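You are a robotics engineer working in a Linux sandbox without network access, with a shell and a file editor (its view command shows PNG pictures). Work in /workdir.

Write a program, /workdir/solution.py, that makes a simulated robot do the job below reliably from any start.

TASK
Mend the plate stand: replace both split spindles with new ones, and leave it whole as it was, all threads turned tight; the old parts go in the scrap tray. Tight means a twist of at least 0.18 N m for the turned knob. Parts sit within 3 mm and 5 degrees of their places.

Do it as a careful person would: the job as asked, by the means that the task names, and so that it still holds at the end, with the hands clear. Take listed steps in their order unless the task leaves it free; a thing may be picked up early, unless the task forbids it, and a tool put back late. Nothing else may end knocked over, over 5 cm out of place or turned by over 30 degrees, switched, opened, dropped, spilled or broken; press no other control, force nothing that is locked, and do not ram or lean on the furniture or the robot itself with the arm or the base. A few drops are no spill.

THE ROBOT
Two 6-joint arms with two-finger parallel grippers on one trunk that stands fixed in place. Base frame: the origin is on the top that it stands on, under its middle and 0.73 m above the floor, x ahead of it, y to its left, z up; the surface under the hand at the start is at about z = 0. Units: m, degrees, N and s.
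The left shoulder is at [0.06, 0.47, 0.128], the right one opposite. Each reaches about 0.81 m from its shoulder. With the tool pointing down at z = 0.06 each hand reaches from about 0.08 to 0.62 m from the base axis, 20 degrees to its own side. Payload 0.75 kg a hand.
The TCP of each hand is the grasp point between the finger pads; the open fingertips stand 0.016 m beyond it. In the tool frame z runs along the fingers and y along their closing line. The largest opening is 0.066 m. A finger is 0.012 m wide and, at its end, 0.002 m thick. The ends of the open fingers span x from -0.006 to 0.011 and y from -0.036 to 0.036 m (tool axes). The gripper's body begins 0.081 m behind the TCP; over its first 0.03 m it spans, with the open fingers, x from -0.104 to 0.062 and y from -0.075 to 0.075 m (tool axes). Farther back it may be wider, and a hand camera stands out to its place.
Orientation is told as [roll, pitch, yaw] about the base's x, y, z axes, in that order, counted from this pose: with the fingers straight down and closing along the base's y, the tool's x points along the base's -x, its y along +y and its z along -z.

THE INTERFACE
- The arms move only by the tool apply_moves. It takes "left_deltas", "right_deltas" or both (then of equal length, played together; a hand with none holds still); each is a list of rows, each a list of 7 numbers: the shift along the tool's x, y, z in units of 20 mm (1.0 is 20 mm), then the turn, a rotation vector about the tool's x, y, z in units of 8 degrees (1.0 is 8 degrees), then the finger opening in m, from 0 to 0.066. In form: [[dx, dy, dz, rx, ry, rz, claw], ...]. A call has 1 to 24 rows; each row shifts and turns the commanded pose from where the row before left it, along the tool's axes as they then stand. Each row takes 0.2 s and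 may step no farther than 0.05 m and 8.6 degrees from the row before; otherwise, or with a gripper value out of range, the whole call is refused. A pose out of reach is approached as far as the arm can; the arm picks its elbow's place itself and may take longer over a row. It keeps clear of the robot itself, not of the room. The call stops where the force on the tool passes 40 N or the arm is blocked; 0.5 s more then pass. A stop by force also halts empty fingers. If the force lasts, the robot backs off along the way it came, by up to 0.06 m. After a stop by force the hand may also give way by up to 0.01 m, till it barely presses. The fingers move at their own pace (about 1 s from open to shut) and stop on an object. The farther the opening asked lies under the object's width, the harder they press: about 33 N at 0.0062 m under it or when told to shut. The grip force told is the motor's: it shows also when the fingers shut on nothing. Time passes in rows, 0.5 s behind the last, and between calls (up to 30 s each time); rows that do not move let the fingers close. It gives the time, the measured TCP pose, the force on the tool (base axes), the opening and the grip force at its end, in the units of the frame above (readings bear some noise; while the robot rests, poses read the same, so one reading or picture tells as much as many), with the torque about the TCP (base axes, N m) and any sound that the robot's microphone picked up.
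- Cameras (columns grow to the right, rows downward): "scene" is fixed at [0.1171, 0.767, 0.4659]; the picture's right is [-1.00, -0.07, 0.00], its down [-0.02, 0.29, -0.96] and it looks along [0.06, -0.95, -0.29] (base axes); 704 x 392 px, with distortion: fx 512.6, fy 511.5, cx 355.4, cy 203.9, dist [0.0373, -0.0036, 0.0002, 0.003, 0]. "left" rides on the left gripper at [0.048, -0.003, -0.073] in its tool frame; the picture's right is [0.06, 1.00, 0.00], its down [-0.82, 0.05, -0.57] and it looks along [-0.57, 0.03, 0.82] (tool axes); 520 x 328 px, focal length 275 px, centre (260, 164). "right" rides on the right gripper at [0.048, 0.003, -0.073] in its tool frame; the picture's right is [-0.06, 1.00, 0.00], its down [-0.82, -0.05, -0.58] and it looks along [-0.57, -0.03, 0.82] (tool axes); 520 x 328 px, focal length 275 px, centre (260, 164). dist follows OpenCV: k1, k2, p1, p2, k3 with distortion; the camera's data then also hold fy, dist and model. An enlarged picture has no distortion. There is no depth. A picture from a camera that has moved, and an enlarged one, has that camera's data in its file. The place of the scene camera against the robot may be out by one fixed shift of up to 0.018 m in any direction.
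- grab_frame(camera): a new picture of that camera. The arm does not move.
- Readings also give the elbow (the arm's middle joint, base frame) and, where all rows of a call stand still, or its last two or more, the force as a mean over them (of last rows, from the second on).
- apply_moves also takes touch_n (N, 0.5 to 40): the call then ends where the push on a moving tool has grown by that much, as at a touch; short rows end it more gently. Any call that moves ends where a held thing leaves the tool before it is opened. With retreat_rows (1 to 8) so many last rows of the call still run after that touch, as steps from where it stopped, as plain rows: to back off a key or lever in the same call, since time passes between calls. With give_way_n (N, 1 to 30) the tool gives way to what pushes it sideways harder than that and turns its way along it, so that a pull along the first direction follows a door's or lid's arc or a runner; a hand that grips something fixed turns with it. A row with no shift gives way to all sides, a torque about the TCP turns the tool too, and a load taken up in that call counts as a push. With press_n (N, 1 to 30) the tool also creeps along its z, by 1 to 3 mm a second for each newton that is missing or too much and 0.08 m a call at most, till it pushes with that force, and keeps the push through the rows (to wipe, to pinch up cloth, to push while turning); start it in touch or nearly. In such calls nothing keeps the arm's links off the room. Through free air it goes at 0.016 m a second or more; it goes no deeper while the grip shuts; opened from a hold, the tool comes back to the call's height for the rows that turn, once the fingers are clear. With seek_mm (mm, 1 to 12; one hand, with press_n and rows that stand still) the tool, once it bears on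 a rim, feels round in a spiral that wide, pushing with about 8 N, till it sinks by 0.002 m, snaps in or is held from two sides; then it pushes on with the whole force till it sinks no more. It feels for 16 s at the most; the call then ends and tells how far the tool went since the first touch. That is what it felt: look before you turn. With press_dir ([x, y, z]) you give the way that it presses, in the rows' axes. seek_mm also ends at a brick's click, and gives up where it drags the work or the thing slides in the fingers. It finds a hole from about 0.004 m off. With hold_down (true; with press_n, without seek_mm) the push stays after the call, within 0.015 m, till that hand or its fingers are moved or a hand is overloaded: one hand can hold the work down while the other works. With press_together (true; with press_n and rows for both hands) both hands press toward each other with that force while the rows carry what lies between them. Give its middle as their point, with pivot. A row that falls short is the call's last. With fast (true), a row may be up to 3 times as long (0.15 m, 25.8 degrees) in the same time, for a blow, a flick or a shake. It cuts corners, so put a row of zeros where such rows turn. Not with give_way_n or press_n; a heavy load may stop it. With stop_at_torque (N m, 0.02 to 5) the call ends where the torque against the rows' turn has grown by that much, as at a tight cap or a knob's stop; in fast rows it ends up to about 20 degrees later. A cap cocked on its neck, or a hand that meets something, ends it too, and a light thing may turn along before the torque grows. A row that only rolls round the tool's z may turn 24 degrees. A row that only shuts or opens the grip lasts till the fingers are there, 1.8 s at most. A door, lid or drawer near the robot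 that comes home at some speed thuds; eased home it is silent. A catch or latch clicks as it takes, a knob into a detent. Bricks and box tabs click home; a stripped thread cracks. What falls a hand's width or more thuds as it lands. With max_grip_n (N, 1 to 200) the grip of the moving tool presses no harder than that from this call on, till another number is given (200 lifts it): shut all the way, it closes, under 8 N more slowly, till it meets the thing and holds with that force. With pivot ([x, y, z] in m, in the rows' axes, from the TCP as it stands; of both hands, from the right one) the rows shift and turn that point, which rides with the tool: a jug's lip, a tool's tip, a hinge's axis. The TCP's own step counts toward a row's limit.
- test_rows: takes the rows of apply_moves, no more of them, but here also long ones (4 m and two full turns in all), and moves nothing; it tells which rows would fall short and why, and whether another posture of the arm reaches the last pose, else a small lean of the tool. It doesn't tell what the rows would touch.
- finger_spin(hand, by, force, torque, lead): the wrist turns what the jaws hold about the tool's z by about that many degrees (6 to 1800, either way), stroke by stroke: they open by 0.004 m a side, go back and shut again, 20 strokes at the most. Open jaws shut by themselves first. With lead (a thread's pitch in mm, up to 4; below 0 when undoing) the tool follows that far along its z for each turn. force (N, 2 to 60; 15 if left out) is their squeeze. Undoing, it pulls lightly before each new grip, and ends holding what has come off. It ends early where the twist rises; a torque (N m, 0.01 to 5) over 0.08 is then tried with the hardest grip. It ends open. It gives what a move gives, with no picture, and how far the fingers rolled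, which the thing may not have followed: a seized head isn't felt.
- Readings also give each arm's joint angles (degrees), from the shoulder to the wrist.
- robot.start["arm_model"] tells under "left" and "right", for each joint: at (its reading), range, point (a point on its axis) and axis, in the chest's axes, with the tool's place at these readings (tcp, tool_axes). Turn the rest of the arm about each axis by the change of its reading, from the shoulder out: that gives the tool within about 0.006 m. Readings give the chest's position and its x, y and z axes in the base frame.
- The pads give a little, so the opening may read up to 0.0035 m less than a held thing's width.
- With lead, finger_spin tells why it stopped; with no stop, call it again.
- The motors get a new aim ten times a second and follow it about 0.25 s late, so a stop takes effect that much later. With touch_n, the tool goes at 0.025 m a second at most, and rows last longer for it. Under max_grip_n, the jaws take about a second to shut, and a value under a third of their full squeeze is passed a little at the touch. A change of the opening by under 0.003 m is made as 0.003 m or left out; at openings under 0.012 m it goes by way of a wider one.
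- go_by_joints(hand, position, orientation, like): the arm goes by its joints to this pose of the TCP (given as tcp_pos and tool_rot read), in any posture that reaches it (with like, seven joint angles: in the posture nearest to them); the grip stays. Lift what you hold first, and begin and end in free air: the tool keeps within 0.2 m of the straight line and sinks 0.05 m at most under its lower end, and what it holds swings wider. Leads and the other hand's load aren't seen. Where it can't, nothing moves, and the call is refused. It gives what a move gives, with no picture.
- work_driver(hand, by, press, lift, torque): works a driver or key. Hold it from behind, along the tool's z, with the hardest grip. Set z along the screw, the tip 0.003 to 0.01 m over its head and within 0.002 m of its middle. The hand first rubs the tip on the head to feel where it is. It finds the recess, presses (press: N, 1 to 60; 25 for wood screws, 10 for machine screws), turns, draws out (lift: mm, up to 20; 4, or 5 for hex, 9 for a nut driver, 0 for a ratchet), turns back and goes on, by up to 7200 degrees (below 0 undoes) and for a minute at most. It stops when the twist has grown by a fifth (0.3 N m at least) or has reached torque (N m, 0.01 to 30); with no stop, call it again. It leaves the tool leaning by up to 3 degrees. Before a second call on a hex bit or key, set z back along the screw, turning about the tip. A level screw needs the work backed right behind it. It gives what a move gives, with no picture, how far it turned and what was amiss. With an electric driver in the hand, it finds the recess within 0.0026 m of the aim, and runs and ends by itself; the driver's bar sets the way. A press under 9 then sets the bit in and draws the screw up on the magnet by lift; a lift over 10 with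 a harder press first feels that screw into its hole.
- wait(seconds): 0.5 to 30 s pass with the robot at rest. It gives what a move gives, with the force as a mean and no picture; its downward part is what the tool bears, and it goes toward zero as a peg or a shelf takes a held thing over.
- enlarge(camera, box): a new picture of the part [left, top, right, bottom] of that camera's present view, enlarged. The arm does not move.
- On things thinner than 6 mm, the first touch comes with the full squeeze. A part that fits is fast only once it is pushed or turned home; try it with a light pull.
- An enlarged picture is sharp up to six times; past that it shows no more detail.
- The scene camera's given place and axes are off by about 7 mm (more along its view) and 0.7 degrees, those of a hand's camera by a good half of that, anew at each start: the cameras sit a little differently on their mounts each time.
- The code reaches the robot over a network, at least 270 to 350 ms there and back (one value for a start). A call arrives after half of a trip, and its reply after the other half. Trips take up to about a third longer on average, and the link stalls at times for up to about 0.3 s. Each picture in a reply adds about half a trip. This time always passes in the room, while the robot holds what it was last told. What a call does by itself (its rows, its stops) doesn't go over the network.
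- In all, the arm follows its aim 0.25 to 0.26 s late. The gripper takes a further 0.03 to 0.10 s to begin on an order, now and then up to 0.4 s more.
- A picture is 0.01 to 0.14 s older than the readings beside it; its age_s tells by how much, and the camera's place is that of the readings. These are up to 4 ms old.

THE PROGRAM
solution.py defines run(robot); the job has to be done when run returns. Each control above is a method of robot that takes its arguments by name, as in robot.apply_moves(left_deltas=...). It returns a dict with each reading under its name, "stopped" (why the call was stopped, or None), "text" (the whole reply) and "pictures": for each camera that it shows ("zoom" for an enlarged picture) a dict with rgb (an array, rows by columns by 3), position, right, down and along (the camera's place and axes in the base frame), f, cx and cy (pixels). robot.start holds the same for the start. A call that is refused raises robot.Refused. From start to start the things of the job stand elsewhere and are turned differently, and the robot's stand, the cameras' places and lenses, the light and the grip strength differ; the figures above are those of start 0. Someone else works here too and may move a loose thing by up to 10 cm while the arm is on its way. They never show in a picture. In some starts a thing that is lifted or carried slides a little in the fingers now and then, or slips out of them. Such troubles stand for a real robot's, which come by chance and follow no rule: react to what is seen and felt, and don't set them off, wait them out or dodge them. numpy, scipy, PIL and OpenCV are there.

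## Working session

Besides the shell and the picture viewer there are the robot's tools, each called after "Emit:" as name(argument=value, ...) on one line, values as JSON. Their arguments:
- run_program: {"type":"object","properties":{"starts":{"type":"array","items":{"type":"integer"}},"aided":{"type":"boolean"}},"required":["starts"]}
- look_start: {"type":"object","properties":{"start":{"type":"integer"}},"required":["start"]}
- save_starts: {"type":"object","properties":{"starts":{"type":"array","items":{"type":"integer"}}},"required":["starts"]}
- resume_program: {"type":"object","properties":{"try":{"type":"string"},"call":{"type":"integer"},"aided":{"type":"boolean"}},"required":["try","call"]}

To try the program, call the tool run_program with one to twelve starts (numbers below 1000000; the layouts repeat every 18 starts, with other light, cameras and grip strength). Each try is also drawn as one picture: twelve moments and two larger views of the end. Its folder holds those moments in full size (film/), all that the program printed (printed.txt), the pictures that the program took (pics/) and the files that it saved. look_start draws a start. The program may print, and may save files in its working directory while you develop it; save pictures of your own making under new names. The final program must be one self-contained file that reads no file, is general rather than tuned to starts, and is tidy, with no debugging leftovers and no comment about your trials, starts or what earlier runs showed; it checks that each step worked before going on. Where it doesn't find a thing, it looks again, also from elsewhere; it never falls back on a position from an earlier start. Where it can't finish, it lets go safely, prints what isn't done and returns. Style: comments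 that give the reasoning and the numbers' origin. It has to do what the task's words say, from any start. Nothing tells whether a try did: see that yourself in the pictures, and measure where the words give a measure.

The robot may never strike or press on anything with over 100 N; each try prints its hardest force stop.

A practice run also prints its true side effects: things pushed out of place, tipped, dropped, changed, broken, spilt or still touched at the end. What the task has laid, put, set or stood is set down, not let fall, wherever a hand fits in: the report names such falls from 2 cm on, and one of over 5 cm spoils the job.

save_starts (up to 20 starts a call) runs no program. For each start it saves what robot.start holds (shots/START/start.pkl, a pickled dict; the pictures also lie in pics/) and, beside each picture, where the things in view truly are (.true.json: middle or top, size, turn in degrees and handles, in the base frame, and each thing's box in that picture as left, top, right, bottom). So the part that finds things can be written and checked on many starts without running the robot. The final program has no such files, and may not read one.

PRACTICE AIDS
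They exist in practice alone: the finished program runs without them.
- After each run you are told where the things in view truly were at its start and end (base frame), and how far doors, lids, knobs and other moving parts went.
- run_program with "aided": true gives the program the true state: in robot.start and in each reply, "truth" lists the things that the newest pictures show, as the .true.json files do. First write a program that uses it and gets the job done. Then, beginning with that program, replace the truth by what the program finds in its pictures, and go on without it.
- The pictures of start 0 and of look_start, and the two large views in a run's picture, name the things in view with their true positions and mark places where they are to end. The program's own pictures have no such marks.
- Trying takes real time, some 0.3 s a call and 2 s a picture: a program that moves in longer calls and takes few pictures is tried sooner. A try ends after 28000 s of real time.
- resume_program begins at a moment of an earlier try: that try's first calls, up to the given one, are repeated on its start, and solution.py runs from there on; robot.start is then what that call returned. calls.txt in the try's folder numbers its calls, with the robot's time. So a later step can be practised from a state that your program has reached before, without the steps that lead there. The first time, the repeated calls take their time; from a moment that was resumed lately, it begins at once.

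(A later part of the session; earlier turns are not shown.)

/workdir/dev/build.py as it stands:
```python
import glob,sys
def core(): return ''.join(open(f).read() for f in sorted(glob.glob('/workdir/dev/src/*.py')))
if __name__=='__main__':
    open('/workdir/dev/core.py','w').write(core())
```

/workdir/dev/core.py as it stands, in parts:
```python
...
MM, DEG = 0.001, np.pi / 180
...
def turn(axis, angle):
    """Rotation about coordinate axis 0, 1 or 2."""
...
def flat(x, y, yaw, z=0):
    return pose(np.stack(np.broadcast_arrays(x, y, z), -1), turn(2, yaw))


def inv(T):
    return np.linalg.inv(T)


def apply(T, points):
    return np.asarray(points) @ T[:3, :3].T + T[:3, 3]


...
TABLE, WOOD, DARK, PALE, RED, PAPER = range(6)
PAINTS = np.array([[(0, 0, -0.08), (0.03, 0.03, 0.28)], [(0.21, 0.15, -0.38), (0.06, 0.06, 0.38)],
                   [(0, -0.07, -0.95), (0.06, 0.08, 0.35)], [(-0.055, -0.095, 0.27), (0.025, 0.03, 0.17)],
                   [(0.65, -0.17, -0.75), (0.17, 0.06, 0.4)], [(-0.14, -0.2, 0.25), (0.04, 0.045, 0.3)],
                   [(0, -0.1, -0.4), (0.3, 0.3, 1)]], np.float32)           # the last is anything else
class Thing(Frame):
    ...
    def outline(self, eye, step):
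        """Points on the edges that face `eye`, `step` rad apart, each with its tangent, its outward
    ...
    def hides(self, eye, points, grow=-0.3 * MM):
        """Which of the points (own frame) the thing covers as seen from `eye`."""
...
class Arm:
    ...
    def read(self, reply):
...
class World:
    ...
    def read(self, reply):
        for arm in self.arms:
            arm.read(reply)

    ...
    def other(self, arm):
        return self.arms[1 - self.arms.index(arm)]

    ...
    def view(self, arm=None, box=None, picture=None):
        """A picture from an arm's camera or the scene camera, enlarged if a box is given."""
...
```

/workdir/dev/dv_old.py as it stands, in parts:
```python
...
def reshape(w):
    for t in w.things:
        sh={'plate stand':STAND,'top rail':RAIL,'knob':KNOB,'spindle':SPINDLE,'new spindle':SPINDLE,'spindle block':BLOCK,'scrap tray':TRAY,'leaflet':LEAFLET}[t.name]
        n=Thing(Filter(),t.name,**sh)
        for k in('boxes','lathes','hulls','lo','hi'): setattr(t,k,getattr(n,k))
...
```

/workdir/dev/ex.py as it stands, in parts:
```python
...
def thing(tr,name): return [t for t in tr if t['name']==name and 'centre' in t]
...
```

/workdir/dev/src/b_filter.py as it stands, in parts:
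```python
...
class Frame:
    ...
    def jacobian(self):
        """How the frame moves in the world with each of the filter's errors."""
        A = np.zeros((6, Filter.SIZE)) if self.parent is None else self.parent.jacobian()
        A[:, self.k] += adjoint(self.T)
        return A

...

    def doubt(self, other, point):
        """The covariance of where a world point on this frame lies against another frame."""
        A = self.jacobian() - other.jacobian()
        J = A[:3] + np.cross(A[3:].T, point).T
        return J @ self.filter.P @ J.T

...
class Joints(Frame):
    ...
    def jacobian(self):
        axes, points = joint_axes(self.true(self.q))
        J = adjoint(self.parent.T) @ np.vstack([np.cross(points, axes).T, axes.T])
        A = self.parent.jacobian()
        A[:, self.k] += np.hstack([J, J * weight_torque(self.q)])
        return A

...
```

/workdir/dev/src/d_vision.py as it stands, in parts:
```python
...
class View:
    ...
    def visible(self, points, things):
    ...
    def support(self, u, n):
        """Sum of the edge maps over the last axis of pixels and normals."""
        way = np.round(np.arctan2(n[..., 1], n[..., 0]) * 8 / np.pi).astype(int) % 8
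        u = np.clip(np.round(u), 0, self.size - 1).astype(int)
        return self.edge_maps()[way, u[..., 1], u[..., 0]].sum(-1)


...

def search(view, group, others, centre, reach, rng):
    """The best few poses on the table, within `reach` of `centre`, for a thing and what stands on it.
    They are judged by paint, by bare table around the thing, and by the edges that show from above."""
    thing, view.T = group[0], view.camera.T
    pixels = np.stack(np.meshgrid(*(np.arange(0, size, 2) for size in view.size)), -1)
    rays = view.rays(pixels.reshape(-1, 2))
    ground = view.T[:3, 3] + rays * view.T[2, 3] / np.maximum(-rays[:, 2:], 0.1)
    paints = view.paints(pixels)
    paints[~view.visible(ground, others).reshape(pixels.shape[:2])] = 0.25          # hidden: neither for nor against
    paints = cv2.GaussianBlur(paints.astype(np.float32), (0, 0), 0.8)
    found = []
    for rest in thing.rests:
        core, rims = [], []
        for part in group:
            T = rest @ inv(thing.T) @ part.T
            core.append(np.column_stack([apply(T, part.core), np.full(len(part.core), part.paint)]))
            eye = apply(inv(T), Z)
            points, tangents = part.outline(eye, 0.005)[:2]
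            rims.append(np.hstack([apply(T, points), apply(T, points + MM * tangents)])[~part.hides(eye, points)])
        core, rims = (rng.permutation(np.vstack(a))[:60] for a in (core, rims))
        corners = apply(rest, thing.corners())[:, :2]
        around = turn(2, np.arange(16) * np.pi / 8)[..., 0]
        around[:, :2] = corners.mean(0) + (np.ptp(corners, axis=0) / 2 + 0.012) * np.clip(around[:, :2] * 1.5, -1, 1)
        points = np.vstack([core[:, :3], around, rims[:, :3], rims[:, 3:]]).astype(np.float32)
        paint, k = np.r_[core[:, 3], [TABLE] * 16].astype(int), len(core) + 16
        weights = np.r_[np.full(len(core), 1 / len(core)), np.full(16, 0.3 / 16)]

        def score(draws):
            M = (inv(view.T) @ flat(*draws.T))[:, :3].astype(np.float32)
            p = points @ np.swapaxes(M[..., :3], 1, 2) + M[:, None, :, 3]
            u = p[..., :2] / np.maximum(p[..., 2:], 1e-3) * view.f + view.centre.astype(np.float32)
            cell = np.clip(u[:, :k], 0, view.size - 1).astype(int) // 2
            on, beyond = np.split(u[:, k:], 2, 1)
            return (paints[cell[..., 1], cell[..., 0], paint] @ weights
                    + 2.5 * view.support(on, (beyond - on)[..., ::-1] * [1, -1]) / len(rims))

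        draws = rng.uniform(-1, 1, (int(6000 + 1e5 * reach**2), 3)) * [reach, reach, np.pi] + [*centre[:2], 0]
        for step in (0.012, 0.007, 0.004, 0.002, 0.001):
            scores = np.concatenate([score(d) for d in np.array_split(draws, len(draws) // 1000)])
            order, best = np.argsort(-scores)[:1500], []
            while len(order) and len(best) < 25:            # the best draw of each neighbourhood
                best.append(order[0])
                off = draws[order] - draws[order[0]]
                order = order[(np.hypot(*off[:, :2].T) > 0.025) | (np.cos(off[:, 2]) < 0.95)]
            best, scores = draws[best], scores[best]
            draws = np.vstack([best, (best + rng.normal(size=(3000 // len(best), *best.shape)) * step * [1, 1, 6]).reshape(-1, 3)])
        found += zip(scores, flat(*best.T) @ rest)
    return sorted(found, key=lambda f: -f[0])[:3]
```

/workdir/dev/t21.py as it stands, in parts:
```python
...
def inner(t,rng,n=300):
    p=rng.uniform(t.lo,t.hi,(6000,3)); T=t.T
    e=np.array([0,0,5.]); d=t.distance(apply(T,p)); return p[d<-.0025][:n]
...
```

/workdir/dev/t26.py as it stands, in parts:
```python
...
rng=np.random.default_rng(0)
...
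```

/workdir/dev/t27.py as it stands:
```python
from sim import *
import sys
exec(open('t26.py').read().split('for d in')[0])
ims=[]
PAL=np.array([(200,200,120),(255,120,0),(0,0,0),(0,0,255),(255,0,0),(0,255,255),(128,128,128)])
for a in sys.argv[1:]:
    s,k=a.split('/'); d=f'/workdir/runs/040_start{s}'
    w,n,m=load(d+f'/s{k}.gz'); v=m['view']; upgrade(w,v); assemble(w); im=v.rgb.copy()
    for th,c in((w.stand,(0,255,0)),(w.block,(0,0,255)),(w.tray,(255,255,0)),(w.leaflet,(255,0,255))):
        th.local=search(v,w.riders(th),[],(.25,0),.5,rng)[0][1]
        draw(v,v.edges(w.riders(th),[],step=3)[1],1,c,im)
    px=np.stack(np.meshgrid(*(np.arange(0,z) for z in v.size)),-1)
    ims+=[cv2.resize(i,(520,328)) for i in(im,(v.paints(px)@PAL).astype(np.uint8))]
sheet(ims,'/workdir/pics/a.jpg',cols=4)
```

View /workdir/pics/a.jpg

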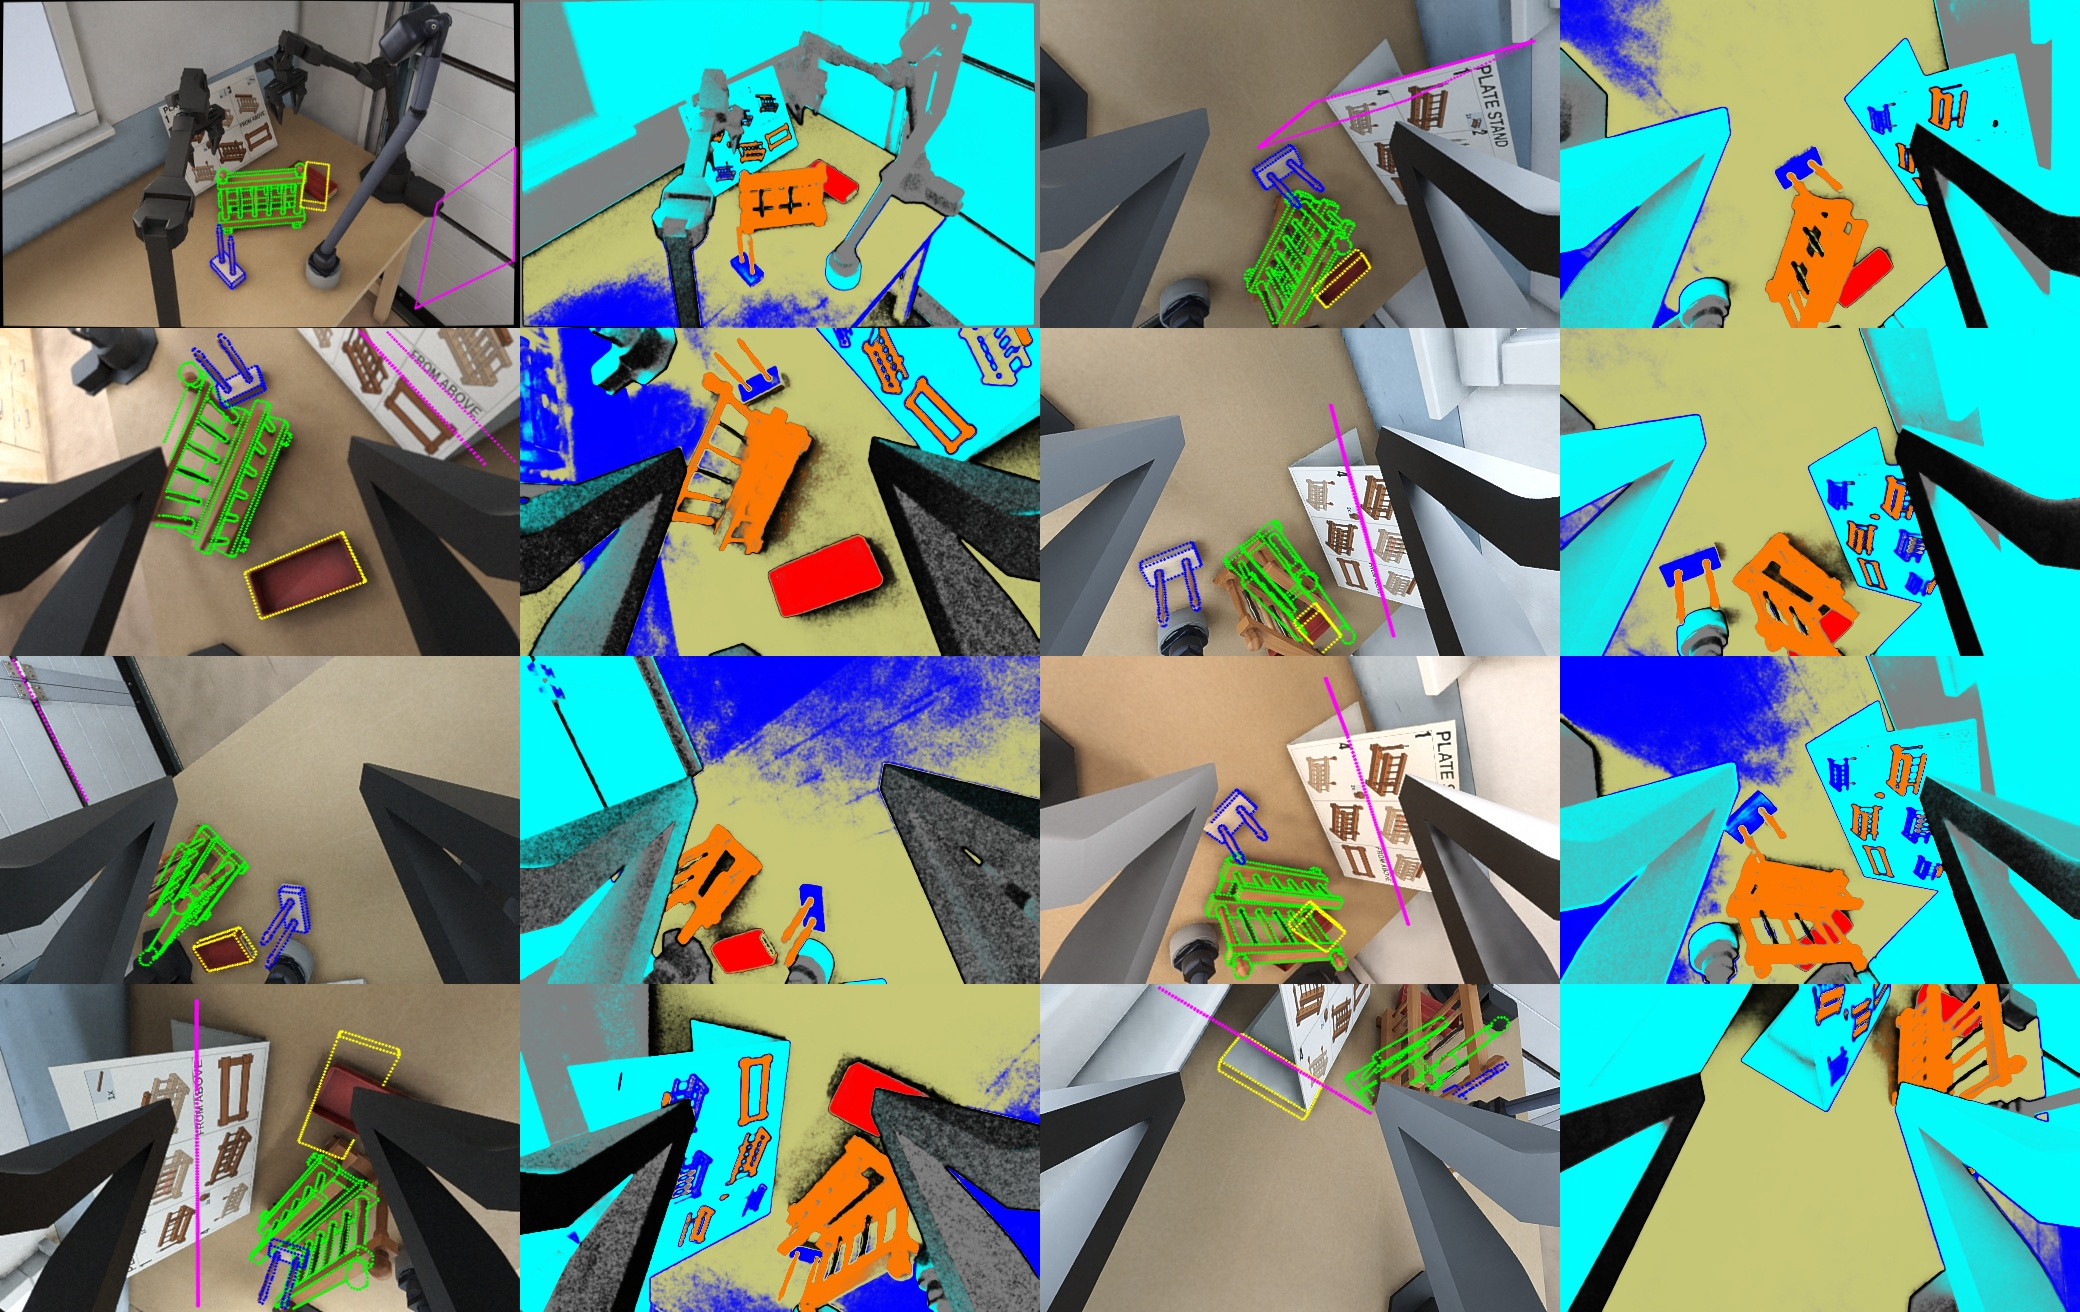

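```bash
cd /workdir/dev; python3 - <<'E'
p='src/d_vision.py'; s=open(p).read()
a=s.index('def search'); 
s=s[:a]+'''def search(view, group, others, centre, reach, rng):
    """The best few poses on the table, within `reach` of `centre`, for a thing and what stands on it.
    They are judged by its paint, bare table around it, the edges that show from above, and by how much
    of the paint in the picture it accounts for. The table may seem too high or low to a camera."""
    thing, view.T = group[0], view.camera.T
    pixels = np.stack(np.meshgrid(*(np.arange(0, size, 2) for size in view.size)), -1).reshape(-1, 2)
    rays = view.rays(pixels)
    ground = view.T[:3, 3] + rays * view.T[2, 3] / np.maximum(-rays[:, 2:], 0.1)
    paints, shown = view.paints(pixels), view.visible(ground, others)
    # Walls look like paper and bright table like the block, so these two go by their wooden drawings and spindles.
    mass = (paints[:, WOOD if thing.paint in (PAPER, PALE) else thing.paint] > 0.8) * shown + 1e-9
    spots = rng.choice(pixels, 40, p=mass / mass.sum()).astype(np.float32)
    paints[~shown] = 0.25                                   # hidden: neither for nor against
    paints = cv2.GaussianBlur(paints.astype(np.float32).reshape((view.size[1] + 1) // 2, -1, len(PAINTS)), (0, 0), 0.8)
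    slop = np.sqrt(view.camera.doubt(np.array([*centre[:2], 0]))[2, 2])
    found = []
    for rest in thing.rests:
        core, rims = [], []
        for part in group:
            T = rest @ inv(thing.T) @ part.T
            core.append(np.column_stack([apply(T, part.core), np.full(len(part.core), part.paint)]))
            eye = apply(inv(T), Z)
            points, tangents = part.outline(eye, 0.005)[:2]
            rims.append(np.hstack([apply(T, points), apply(T, points + MM * tangents)])[~part.hides(eye, points)])
        core, rims = (rng.permutation(np.vstack(a))[:70] for a in (core, rims))
        corners = apply(rest, thing.corners())[:, :2]
        around = turn(2, np.arange(16) * np.pi / 8)[..., 0]
        around[:, :2] = corners.mean(0) + (np.ptp(corners, axis=0) / 2 + 0.012) * np.clip(around[:, :2] * 1.5, -1, 1)
        points = np.vstack([core[:, :3], around, rims[:, :3], rims[:, 3:]]).astype(np.float32)
        paint, n = np.r_[core[:, 3], [TABLE] * 16].astype(int), len(core)
        spacing = 0.008 + 0.05 * np.linalg.norm(np.ptp(core[:, :3], axis=0))

        def score(draws):
            M = (inv(view.T) @ flat(*draws.T))[:, :3].astype(np.float32)
            p = points @ np.swapaxes(M[..., :3], 1, 2) + M[:, None, :, 3]
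            scale = view.f / np.maximum(p[..., 2:], 1e-3)
            u = p[..., :2] * scale + view.centre.astype(np.float32)
            cell = np.clip(u[:, :n + 16], 0, view.size - 1).astype(int) // 2
            hits = paints[cell[..., 1], cell[..., 0], paint]
            inner, (on, beyond) = hits[:, :n].mean(1), np.split(u[:, n + 16:], 2, 1)
            total, fair = inner.copy(), inner > np.quantile(inner, 0.85 * (len(draws) > 1000))
            edges = view.support(on[fair], (beyond - on)[fair, :, ::-1] * [1, -1]) / len(rims)
            gaps = (spots**2).sum(1) - 2 * u[fair, :n] @ spots.T + (u[fair, :n]**2 - (spacing * scale[fair, :n])**2 / 2).sum(2)[..., None]
            total[fair] += 0.4 * hits[fair, n:].mean(1) + inner[fair] * 2.5 * edges + (gaps.min(1) < 0).mean(1)
            return total - 0.02 * (draws[:, 3] / slop)**2

        draws = rng.uniform(-1, 1, (int(8000 + 1.6e5 * reach**2), 4)) * [reach, reach, np.pi, slop] + [*centre[:2], 0, 0]
        for step in (0.015, 0.01, 0.007, 0.004, 0.002, 0.001):
            scores = np.concatenate([score(d) for d in np.array_split(draws, len(draws) // 2000 + 3)])
            order, best = np.argsort(-scores)[:2000], []
            while len(order) and len(best) < 20:            # the best draw of each neighbourhood
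                best.append(order[0])
                off = draws[order] - draws[order[0]]
                order = order[(np.hypot(*off[:, :2].T) > 0.025 + slop) | (np.cos(off[:, 2]) < 0.9)]
            best, scores = draws[best], scores[best]
            shifts = rng.normal(size=(2400 // len(best), *best.shape)) * step * [1, 1, 8, 0]
            sight = (best - [*view.T[:2, 3], 0, view.T[2, 3]]) * [1, 1, 0, 1] / view.T[2, 3]
            shifts += sight * rng.normal(size=(*shifts.shape[:2], 1)) * min(slop, 2 * step)
            draws = np.vstack([best, *(best + shifts)])
        found += zip(scores, flat(*best.T) @ rest)
    return sorted(found, key=lambda f: -f[0])[:3]
'''
open(p,'w').write(s)
p='src/b_filter.py'; s=open(p).read()
s=s.replace('''    def doubt(self, other, point):
        """The covariance of where a world point on this frame lies against another frame."""
        A = self.jacobian() - other.jacobian()
''','''    def doubt(self, point):
        """The covariance of where a point on this frame lies in the world."""
        A = self.jacobian()
''')
open(p,'w').write(s)
E
python3 build.py; export OPENBLAS_NUM_THREADS=1; time python3 t27.py 100/0 104/3 104/4 107/3 113/4 109/3 103/6 107/5
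```

```text
real	0m47.736s
user	0m42.442s
sys	0m5.172s
```

View /workdir/pics/a.jpg

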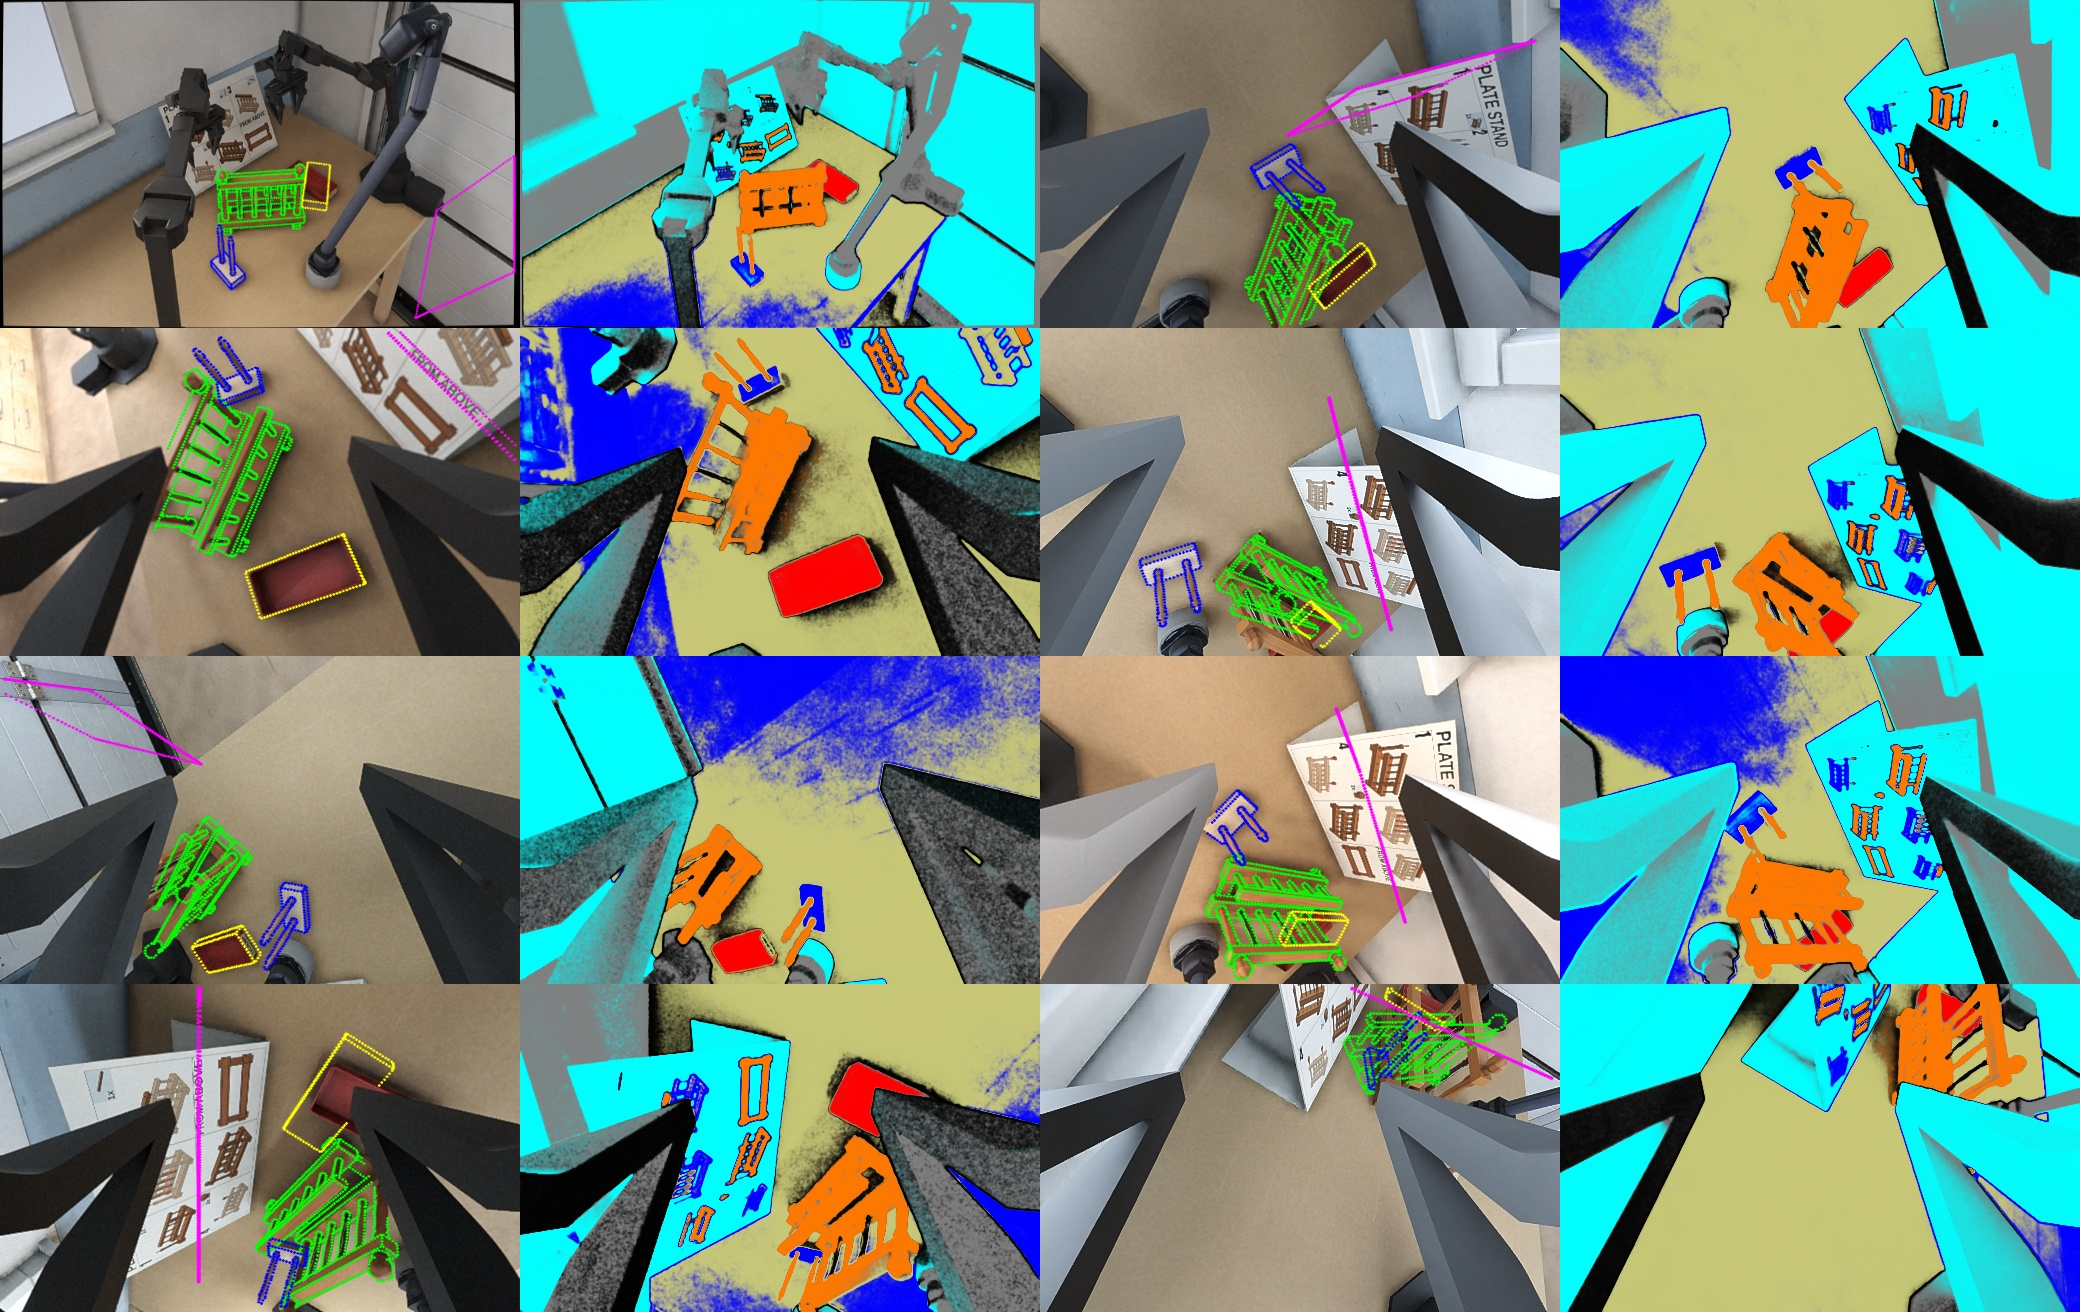

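```bash
cd /workdir; ls dev dev/src; wc -l dev/src/*.py; cat dev/build.py; cat dev/src/a_geometry.py dev/src/b_filter.py
```

```text
dev:
__pycache__
aided.py
build.py
core.py
dv.py
dv_old.py
ex.py
held.py
lands.py
layouts.json
models.py
ov.py
sim.py
src
t1.py
t10.py
t11.py
t12.py
t13.py
t14.py
t15.py
t16.py
t17.py
t18.py
t19.py
t2.py
t20.py
t21.py
t22.py
t23.py
t24.py
t25.py
t26.py
t27.py
t3.py
t4.py
t5.py
t6.py
t7.py
t8.py
t9.py
track.py
vis.py
viz.py

dev/src:
a_geometry.py
b_filter.py
c_shapes.py
d_vision.py
e_arm.py
f_world.py
g_job.py
  151 dev/src/a_geometry.py
  122 dev/src/b_filter.py
  156 dev/src/c_shapes.py
  309 dev/src/d_vision.py
  284 dev/src/e_arm.py
  113 dev/src/f_world.py
  402 dev/src/g_job.py
 1537 total
import glob,sys
def core(): return ''.join(open(f).read() for f in sorted(glob.glob('/workdir/dev/src/*.py')))
if __name__=='__main__':
    open('/workdir/dev/core.py','w').write(core())
import itertools

import cv2
import numpy as np
from scipy.spatial.transform import Rotation

MM, DEG = 0.001, np.pi / 180
X, Y, Z = np.eye(3)


class Trouble(Exception):
    """A step did not work. It is tried again a few times, from a new look at things."""


class Slipped(Trouble):
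    """What a hand held has left its fingers."""


# ---------------------------------------------------------------- geometry
# Poses are 4 x 4 matrices. Most functions take stacks of them, so that many can be weighed at once.

def turn(axis, angle):
    """Rotation about coordinate axis 0, 1 or 2."""
    c, s = np.cos(angle), np.sin(angle)
    R = np.zeros(np.shape(angle) + (3, 3))
    i, j = (axis + 1) % 3, (axis + 2) % 3
    R[..., axis, axis] = 1
    R[..., i, i] = R[..., j, j] = c
    R[..., j, i], R[..., i, j] = s, -s
    return R


def rot(vector):
    return cv2.Rodrigues(np.array(vector, float))[0]


def rotvec(R):
    return Rotation.from_matrix(R).as_rotvec()


def pose(p=(0, 0, 0), R=np.eye(3)):
    T = np.zeros(np.broadcast_shapes(np.shape(p)[:-1], R.shape[:-2]) + (4, 4))
    T[..., :3, :3], T[..., :3, 3], T[..., 3, 3] = R, p, 1
    return T


def flat(x, y, yaw, z=0):
    return pose(np.stack(np.broadcast_arrays(x, y, z), -1), turn(2, yaw))


def inv(T):
    return np.linalg.inv(T)


def apply(T, points):
    return np.asarray(points) @ T[:3, :3].T + T[:3, 3]


def raised(T, height):
    return pose(height * Z) @ T


def unit(v):
    return v / (np.linalg.norm(v, axis=-1, keepdims=True) + 1e-12)


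def heading(v):
    return np.arctan2(v[..., 1], v[..., 0])


def angle(a, b):
    return np.arccos(np.clip((unit(a) * unit(b)).sum(-1), -1, 1))


def apart(A, B):
    """Distance and angle between two poses."""
    return np.linalg.norm(A[:3, 3] - B[:3, 3]), np.linalg.norm(rotvec(A[:3, :3].T @ B[:3, :3]))


def between(A, B, t):
    R = A[:3, :3] @ rot(t * rotvec(A[:3, :3].T @ B[:3, :3]))
    return pose((1 - t) * A[:3, 3] + t * B[:3, 3], R)


def adjoint(T):
    """Maps a small shift and turn in the frame T to one about the world's origin."""
    R = T[:3, :3]
    return np.block([[R, np.cross(T[:3, 3], R.T).T], [np.zeros((3, 3)), R]])


def spread(shift, tilt):
    """Six standard deviations from mm and degrees, each one number or three."""
    return np.r_[np.broadcast_to(shift, 3) * MM, np.broadcast_to(tilt, 3) * DEG]


DOWN = np.diag([-1., 1, -1])        # the tool's axes at roll, pitch and yaw 0


def tool_pose(p, yaw, tilt=0, roll=0):
    """The fingers point down, and by `tilt` towards the heading `yaw`."""
    return pose(p, turn(2, yaw) @ turn(1, -tilt) @ turn(0, roll) @ DOWN)


# -------------------------------------------------------------- kinematics
# Link sizes as robot.start["arm_model"] gives them. The upper arm is cranked.
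UPPER, FORE, HAND, CRANK = 0.30594, 0.3, 0.1997, 11.31 * DEG


def chain(q):
    """Elbow, wrist and the link rotations in the shoulder's frame."""
    q = np.moveaxis(np.asarray(q), -1, 0)
    A = turn(2, q[0])
    elbow = (A @ turn(1, q[1] + CRANK))[..., 2] * UPPER
    B = A @ turn(1, q[1] + q[2])
    C = B @ turn(2, q[3]) @ turn(1, q[4])
    return elbow, elbow + B[..., 2] * FORE, A, B, C @ turn(2, q[5]), C


def forward(q):
    _, wrist, _, _, D, _ = chain(q)
    return pose(wrist + D[..., 2] * HAND, D)


def inverse(T):
    """The elbow-up joint angles for a tool pose in the shoulder's frame; NaN where it is too far."""
    w = T[..., :3, 3] - T[..., :3, 2] * HAND
    d = np.linalg.norm(w, axis=-1)
    d = np.where((0.05 < d) & (d < UPPER + FORE), d, np.nan)
    swing, lean = heading(w), np.arccos(w[..., 2] / d)
    upper = lean - np.arccos((UPPER**2 + d * d - FORE**2) / (2 * UPPER * d)) - CRANK
    fore = lean + np.arccos((FORE**2 + d * d - UPPER**2) / (2 * FORE * d))
    M = turn(1, -fore) @ turn(2, -swing) @ T[..., :3, :3]
    return np.stack([swing, upper, fore - upper, heading(M[..., 2]), np.arccos(np.clip(M[..., 2, 2], -1, 1)),
                     np.arctan2(M[..., 2, 1], -M[..., 2, 0])], -1)


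def joint_axes(q):
    """Each joint's axis and a point on it."""
    elbow, wrist, A, B, D, C = chain(q)
    return (np.array([Z, A[:, 1], A[:, 1], B[:, 2], C[:, 1], D[:, 2]]),
            np.array([0 * Z, 0 * Z, elbow, wrist, wrist, wrist]))


def weight_torque(q):
    """Torque of the links' weight on each joint; rough masses do, as the give is estimated."""
    axes, points = joint_axes(q)
    hand = points[3] + chain(q)[4] @ [-0.015, 0, 0.07]
    torque = np.zeros(6)
    for last, mass, at in ((1, 0.8, points[2] / 2), (2, 0.6, (points[2] + points[3]) / 2), (5, 0.9, hand)):
        torque[:last + 1] += (axes * np.cross(at - points, -9.81 * mass * Z)).sum(1)[:last + 1]
    return torque


# -------------------------------------------------------------- estimation
# The readings are millimetres and degrees off, and the tenons need better than a millimetre.
# So one Kalman filter holds the errors of both arms and all cameras together with the poses
# of all things, and every picture refines all of them. Its z = 0 is the table top.

class Filter:
    SIZE = 160

    def __init__(self):
        self.P = np.zeros((self.SIZE, self.SIZE))
        self.frames, self.used = [], 0

    def claim(self, frame, sigma):
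        k = slice(self.used, self.used + len(sigma))
        self.used = k.stop
        self.P[k, k] = np.diag(sigma**2)
        self.frames.append(frame)
        return k

    def root(self):
        """S with S S' = P: errors are S z with z of unit spread."""
        value, vector = np.linalg.eigh(self.P)
        keep = value > 1e-14
        return vector[:, keep] * np.sqrt(value[keep])

    def correct(self, dx):
        for frame in self.frames:
            frame.correct(dx[frame.k])

    def save(self):
        return self.P.copy(), [(f.parent, f.local.copy()) for f in self.frames]

    def restore(self, saved):
        self.P = saved[0].copy()
        for frame, (parent, local) in zip(self.frames, saved[1]):
            frame.parent, frame.local = parent, local.copy()


class Frame:
    """An uncertain pose `local` in its parent frame (None is the table)."""

    def __init__(self, filter_, parent, local, sigma):
        self.filter, self.parent, self.local = filter_, parent, local
        self.k = filter_.claim(self, sigma)

    @property
    def T(self):
        return self.local if self.parent is None else self.parent.T @ self.local

    @property
    def p(self):
        return self.T[:3, 3]

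    def jacobian(self):
        """How the frame moves in the world with each of the filter's errors."""
        A = np.zeros((6, Filter.SIZE)) if self.parent is None else self.parent.jacobian()
        A[:, self.k] += adjoint(self.T)
        return A

    def correct(self, dx):
        self.local = self.local @ pose(dx[:3], rot(dx[3:]))

    def loosen(self, sigma, about=None):
        """It may have moved by so much, along and about the table's axes or those of the world pose `about`."""
        A = adjoint(inv(self.T) @ (pose(self.p) if about is None else about))
        self.filter.P[self.k, self.k] += A * sigma**2 @ A.T

    def doubt(self, point):
        """The covariance of where a point on this frame lies in the world."""
        A = self.jacobian()
        J = A[:3] + np.cross(A[3:].T, point).T
        return J @ self.filter.P @ J.T

    def put(self, parent, local, sigma):
        """Forget what was known of this pose and start from a new one."""
        self.parent, self.local = parent, local
        self.filter.P[self.k, :] = self.filter.P[:, self.k] = 0
        self.loosen(sigma)

    def attach(self, parent):
        """Ride on another frame from now on, with all that is known kept."""
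        T, A = self.T, self.jacobian()
        if parent is not None:
            A = A - parent.jacobian()
        M = np.eye(Filter.SIZE)
        M[self.k] = adjoint(inv(T)) @ A
        self.filter.P = M @ self.filter.P @ M.T
        self.parent, self.local = parent, T if parent is None else inv(parent.T) @ T


class Joints(Frame):
    """An arm's chain. `local` holds each joint's zero error, and its give in rad per N m."""

    def __init__(self, filter_, shoulder):
        sigma = np.array([2, 2, 2, 2, 2, 2, 0, 0.4, 0.4, 1, 1, 0]) * DEG
        super().__init__(filter_, shoulder, np.zeros(12), sigma)
        self.q = np.zeros(6)

    def true(self, q):
        return q + self.local[:6] + self.local[6:] * weight_torque(q)

    def reading(self, q_true):
        q = q_true - self.local[:6]
        for _ in range(2):
            q = q + q_true - self.true(q)
        return q

    @property
    def T(self):
        return self.parent.T @ forward(self.true(self.q))

    def jacobian(self):
        axes, points = joint_axes(self.true(self.q))
        J = adjoint(self.parent.T) @ np.vstack([np.cross(points, axes).T, axes.T])
        A = self.parent.jacobian()
        A[:, self.k] += np.hstack([J, J * weight_torque(self.q)])
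        return A

    def correct(self, dx):
        self.local = self.local + dx
```

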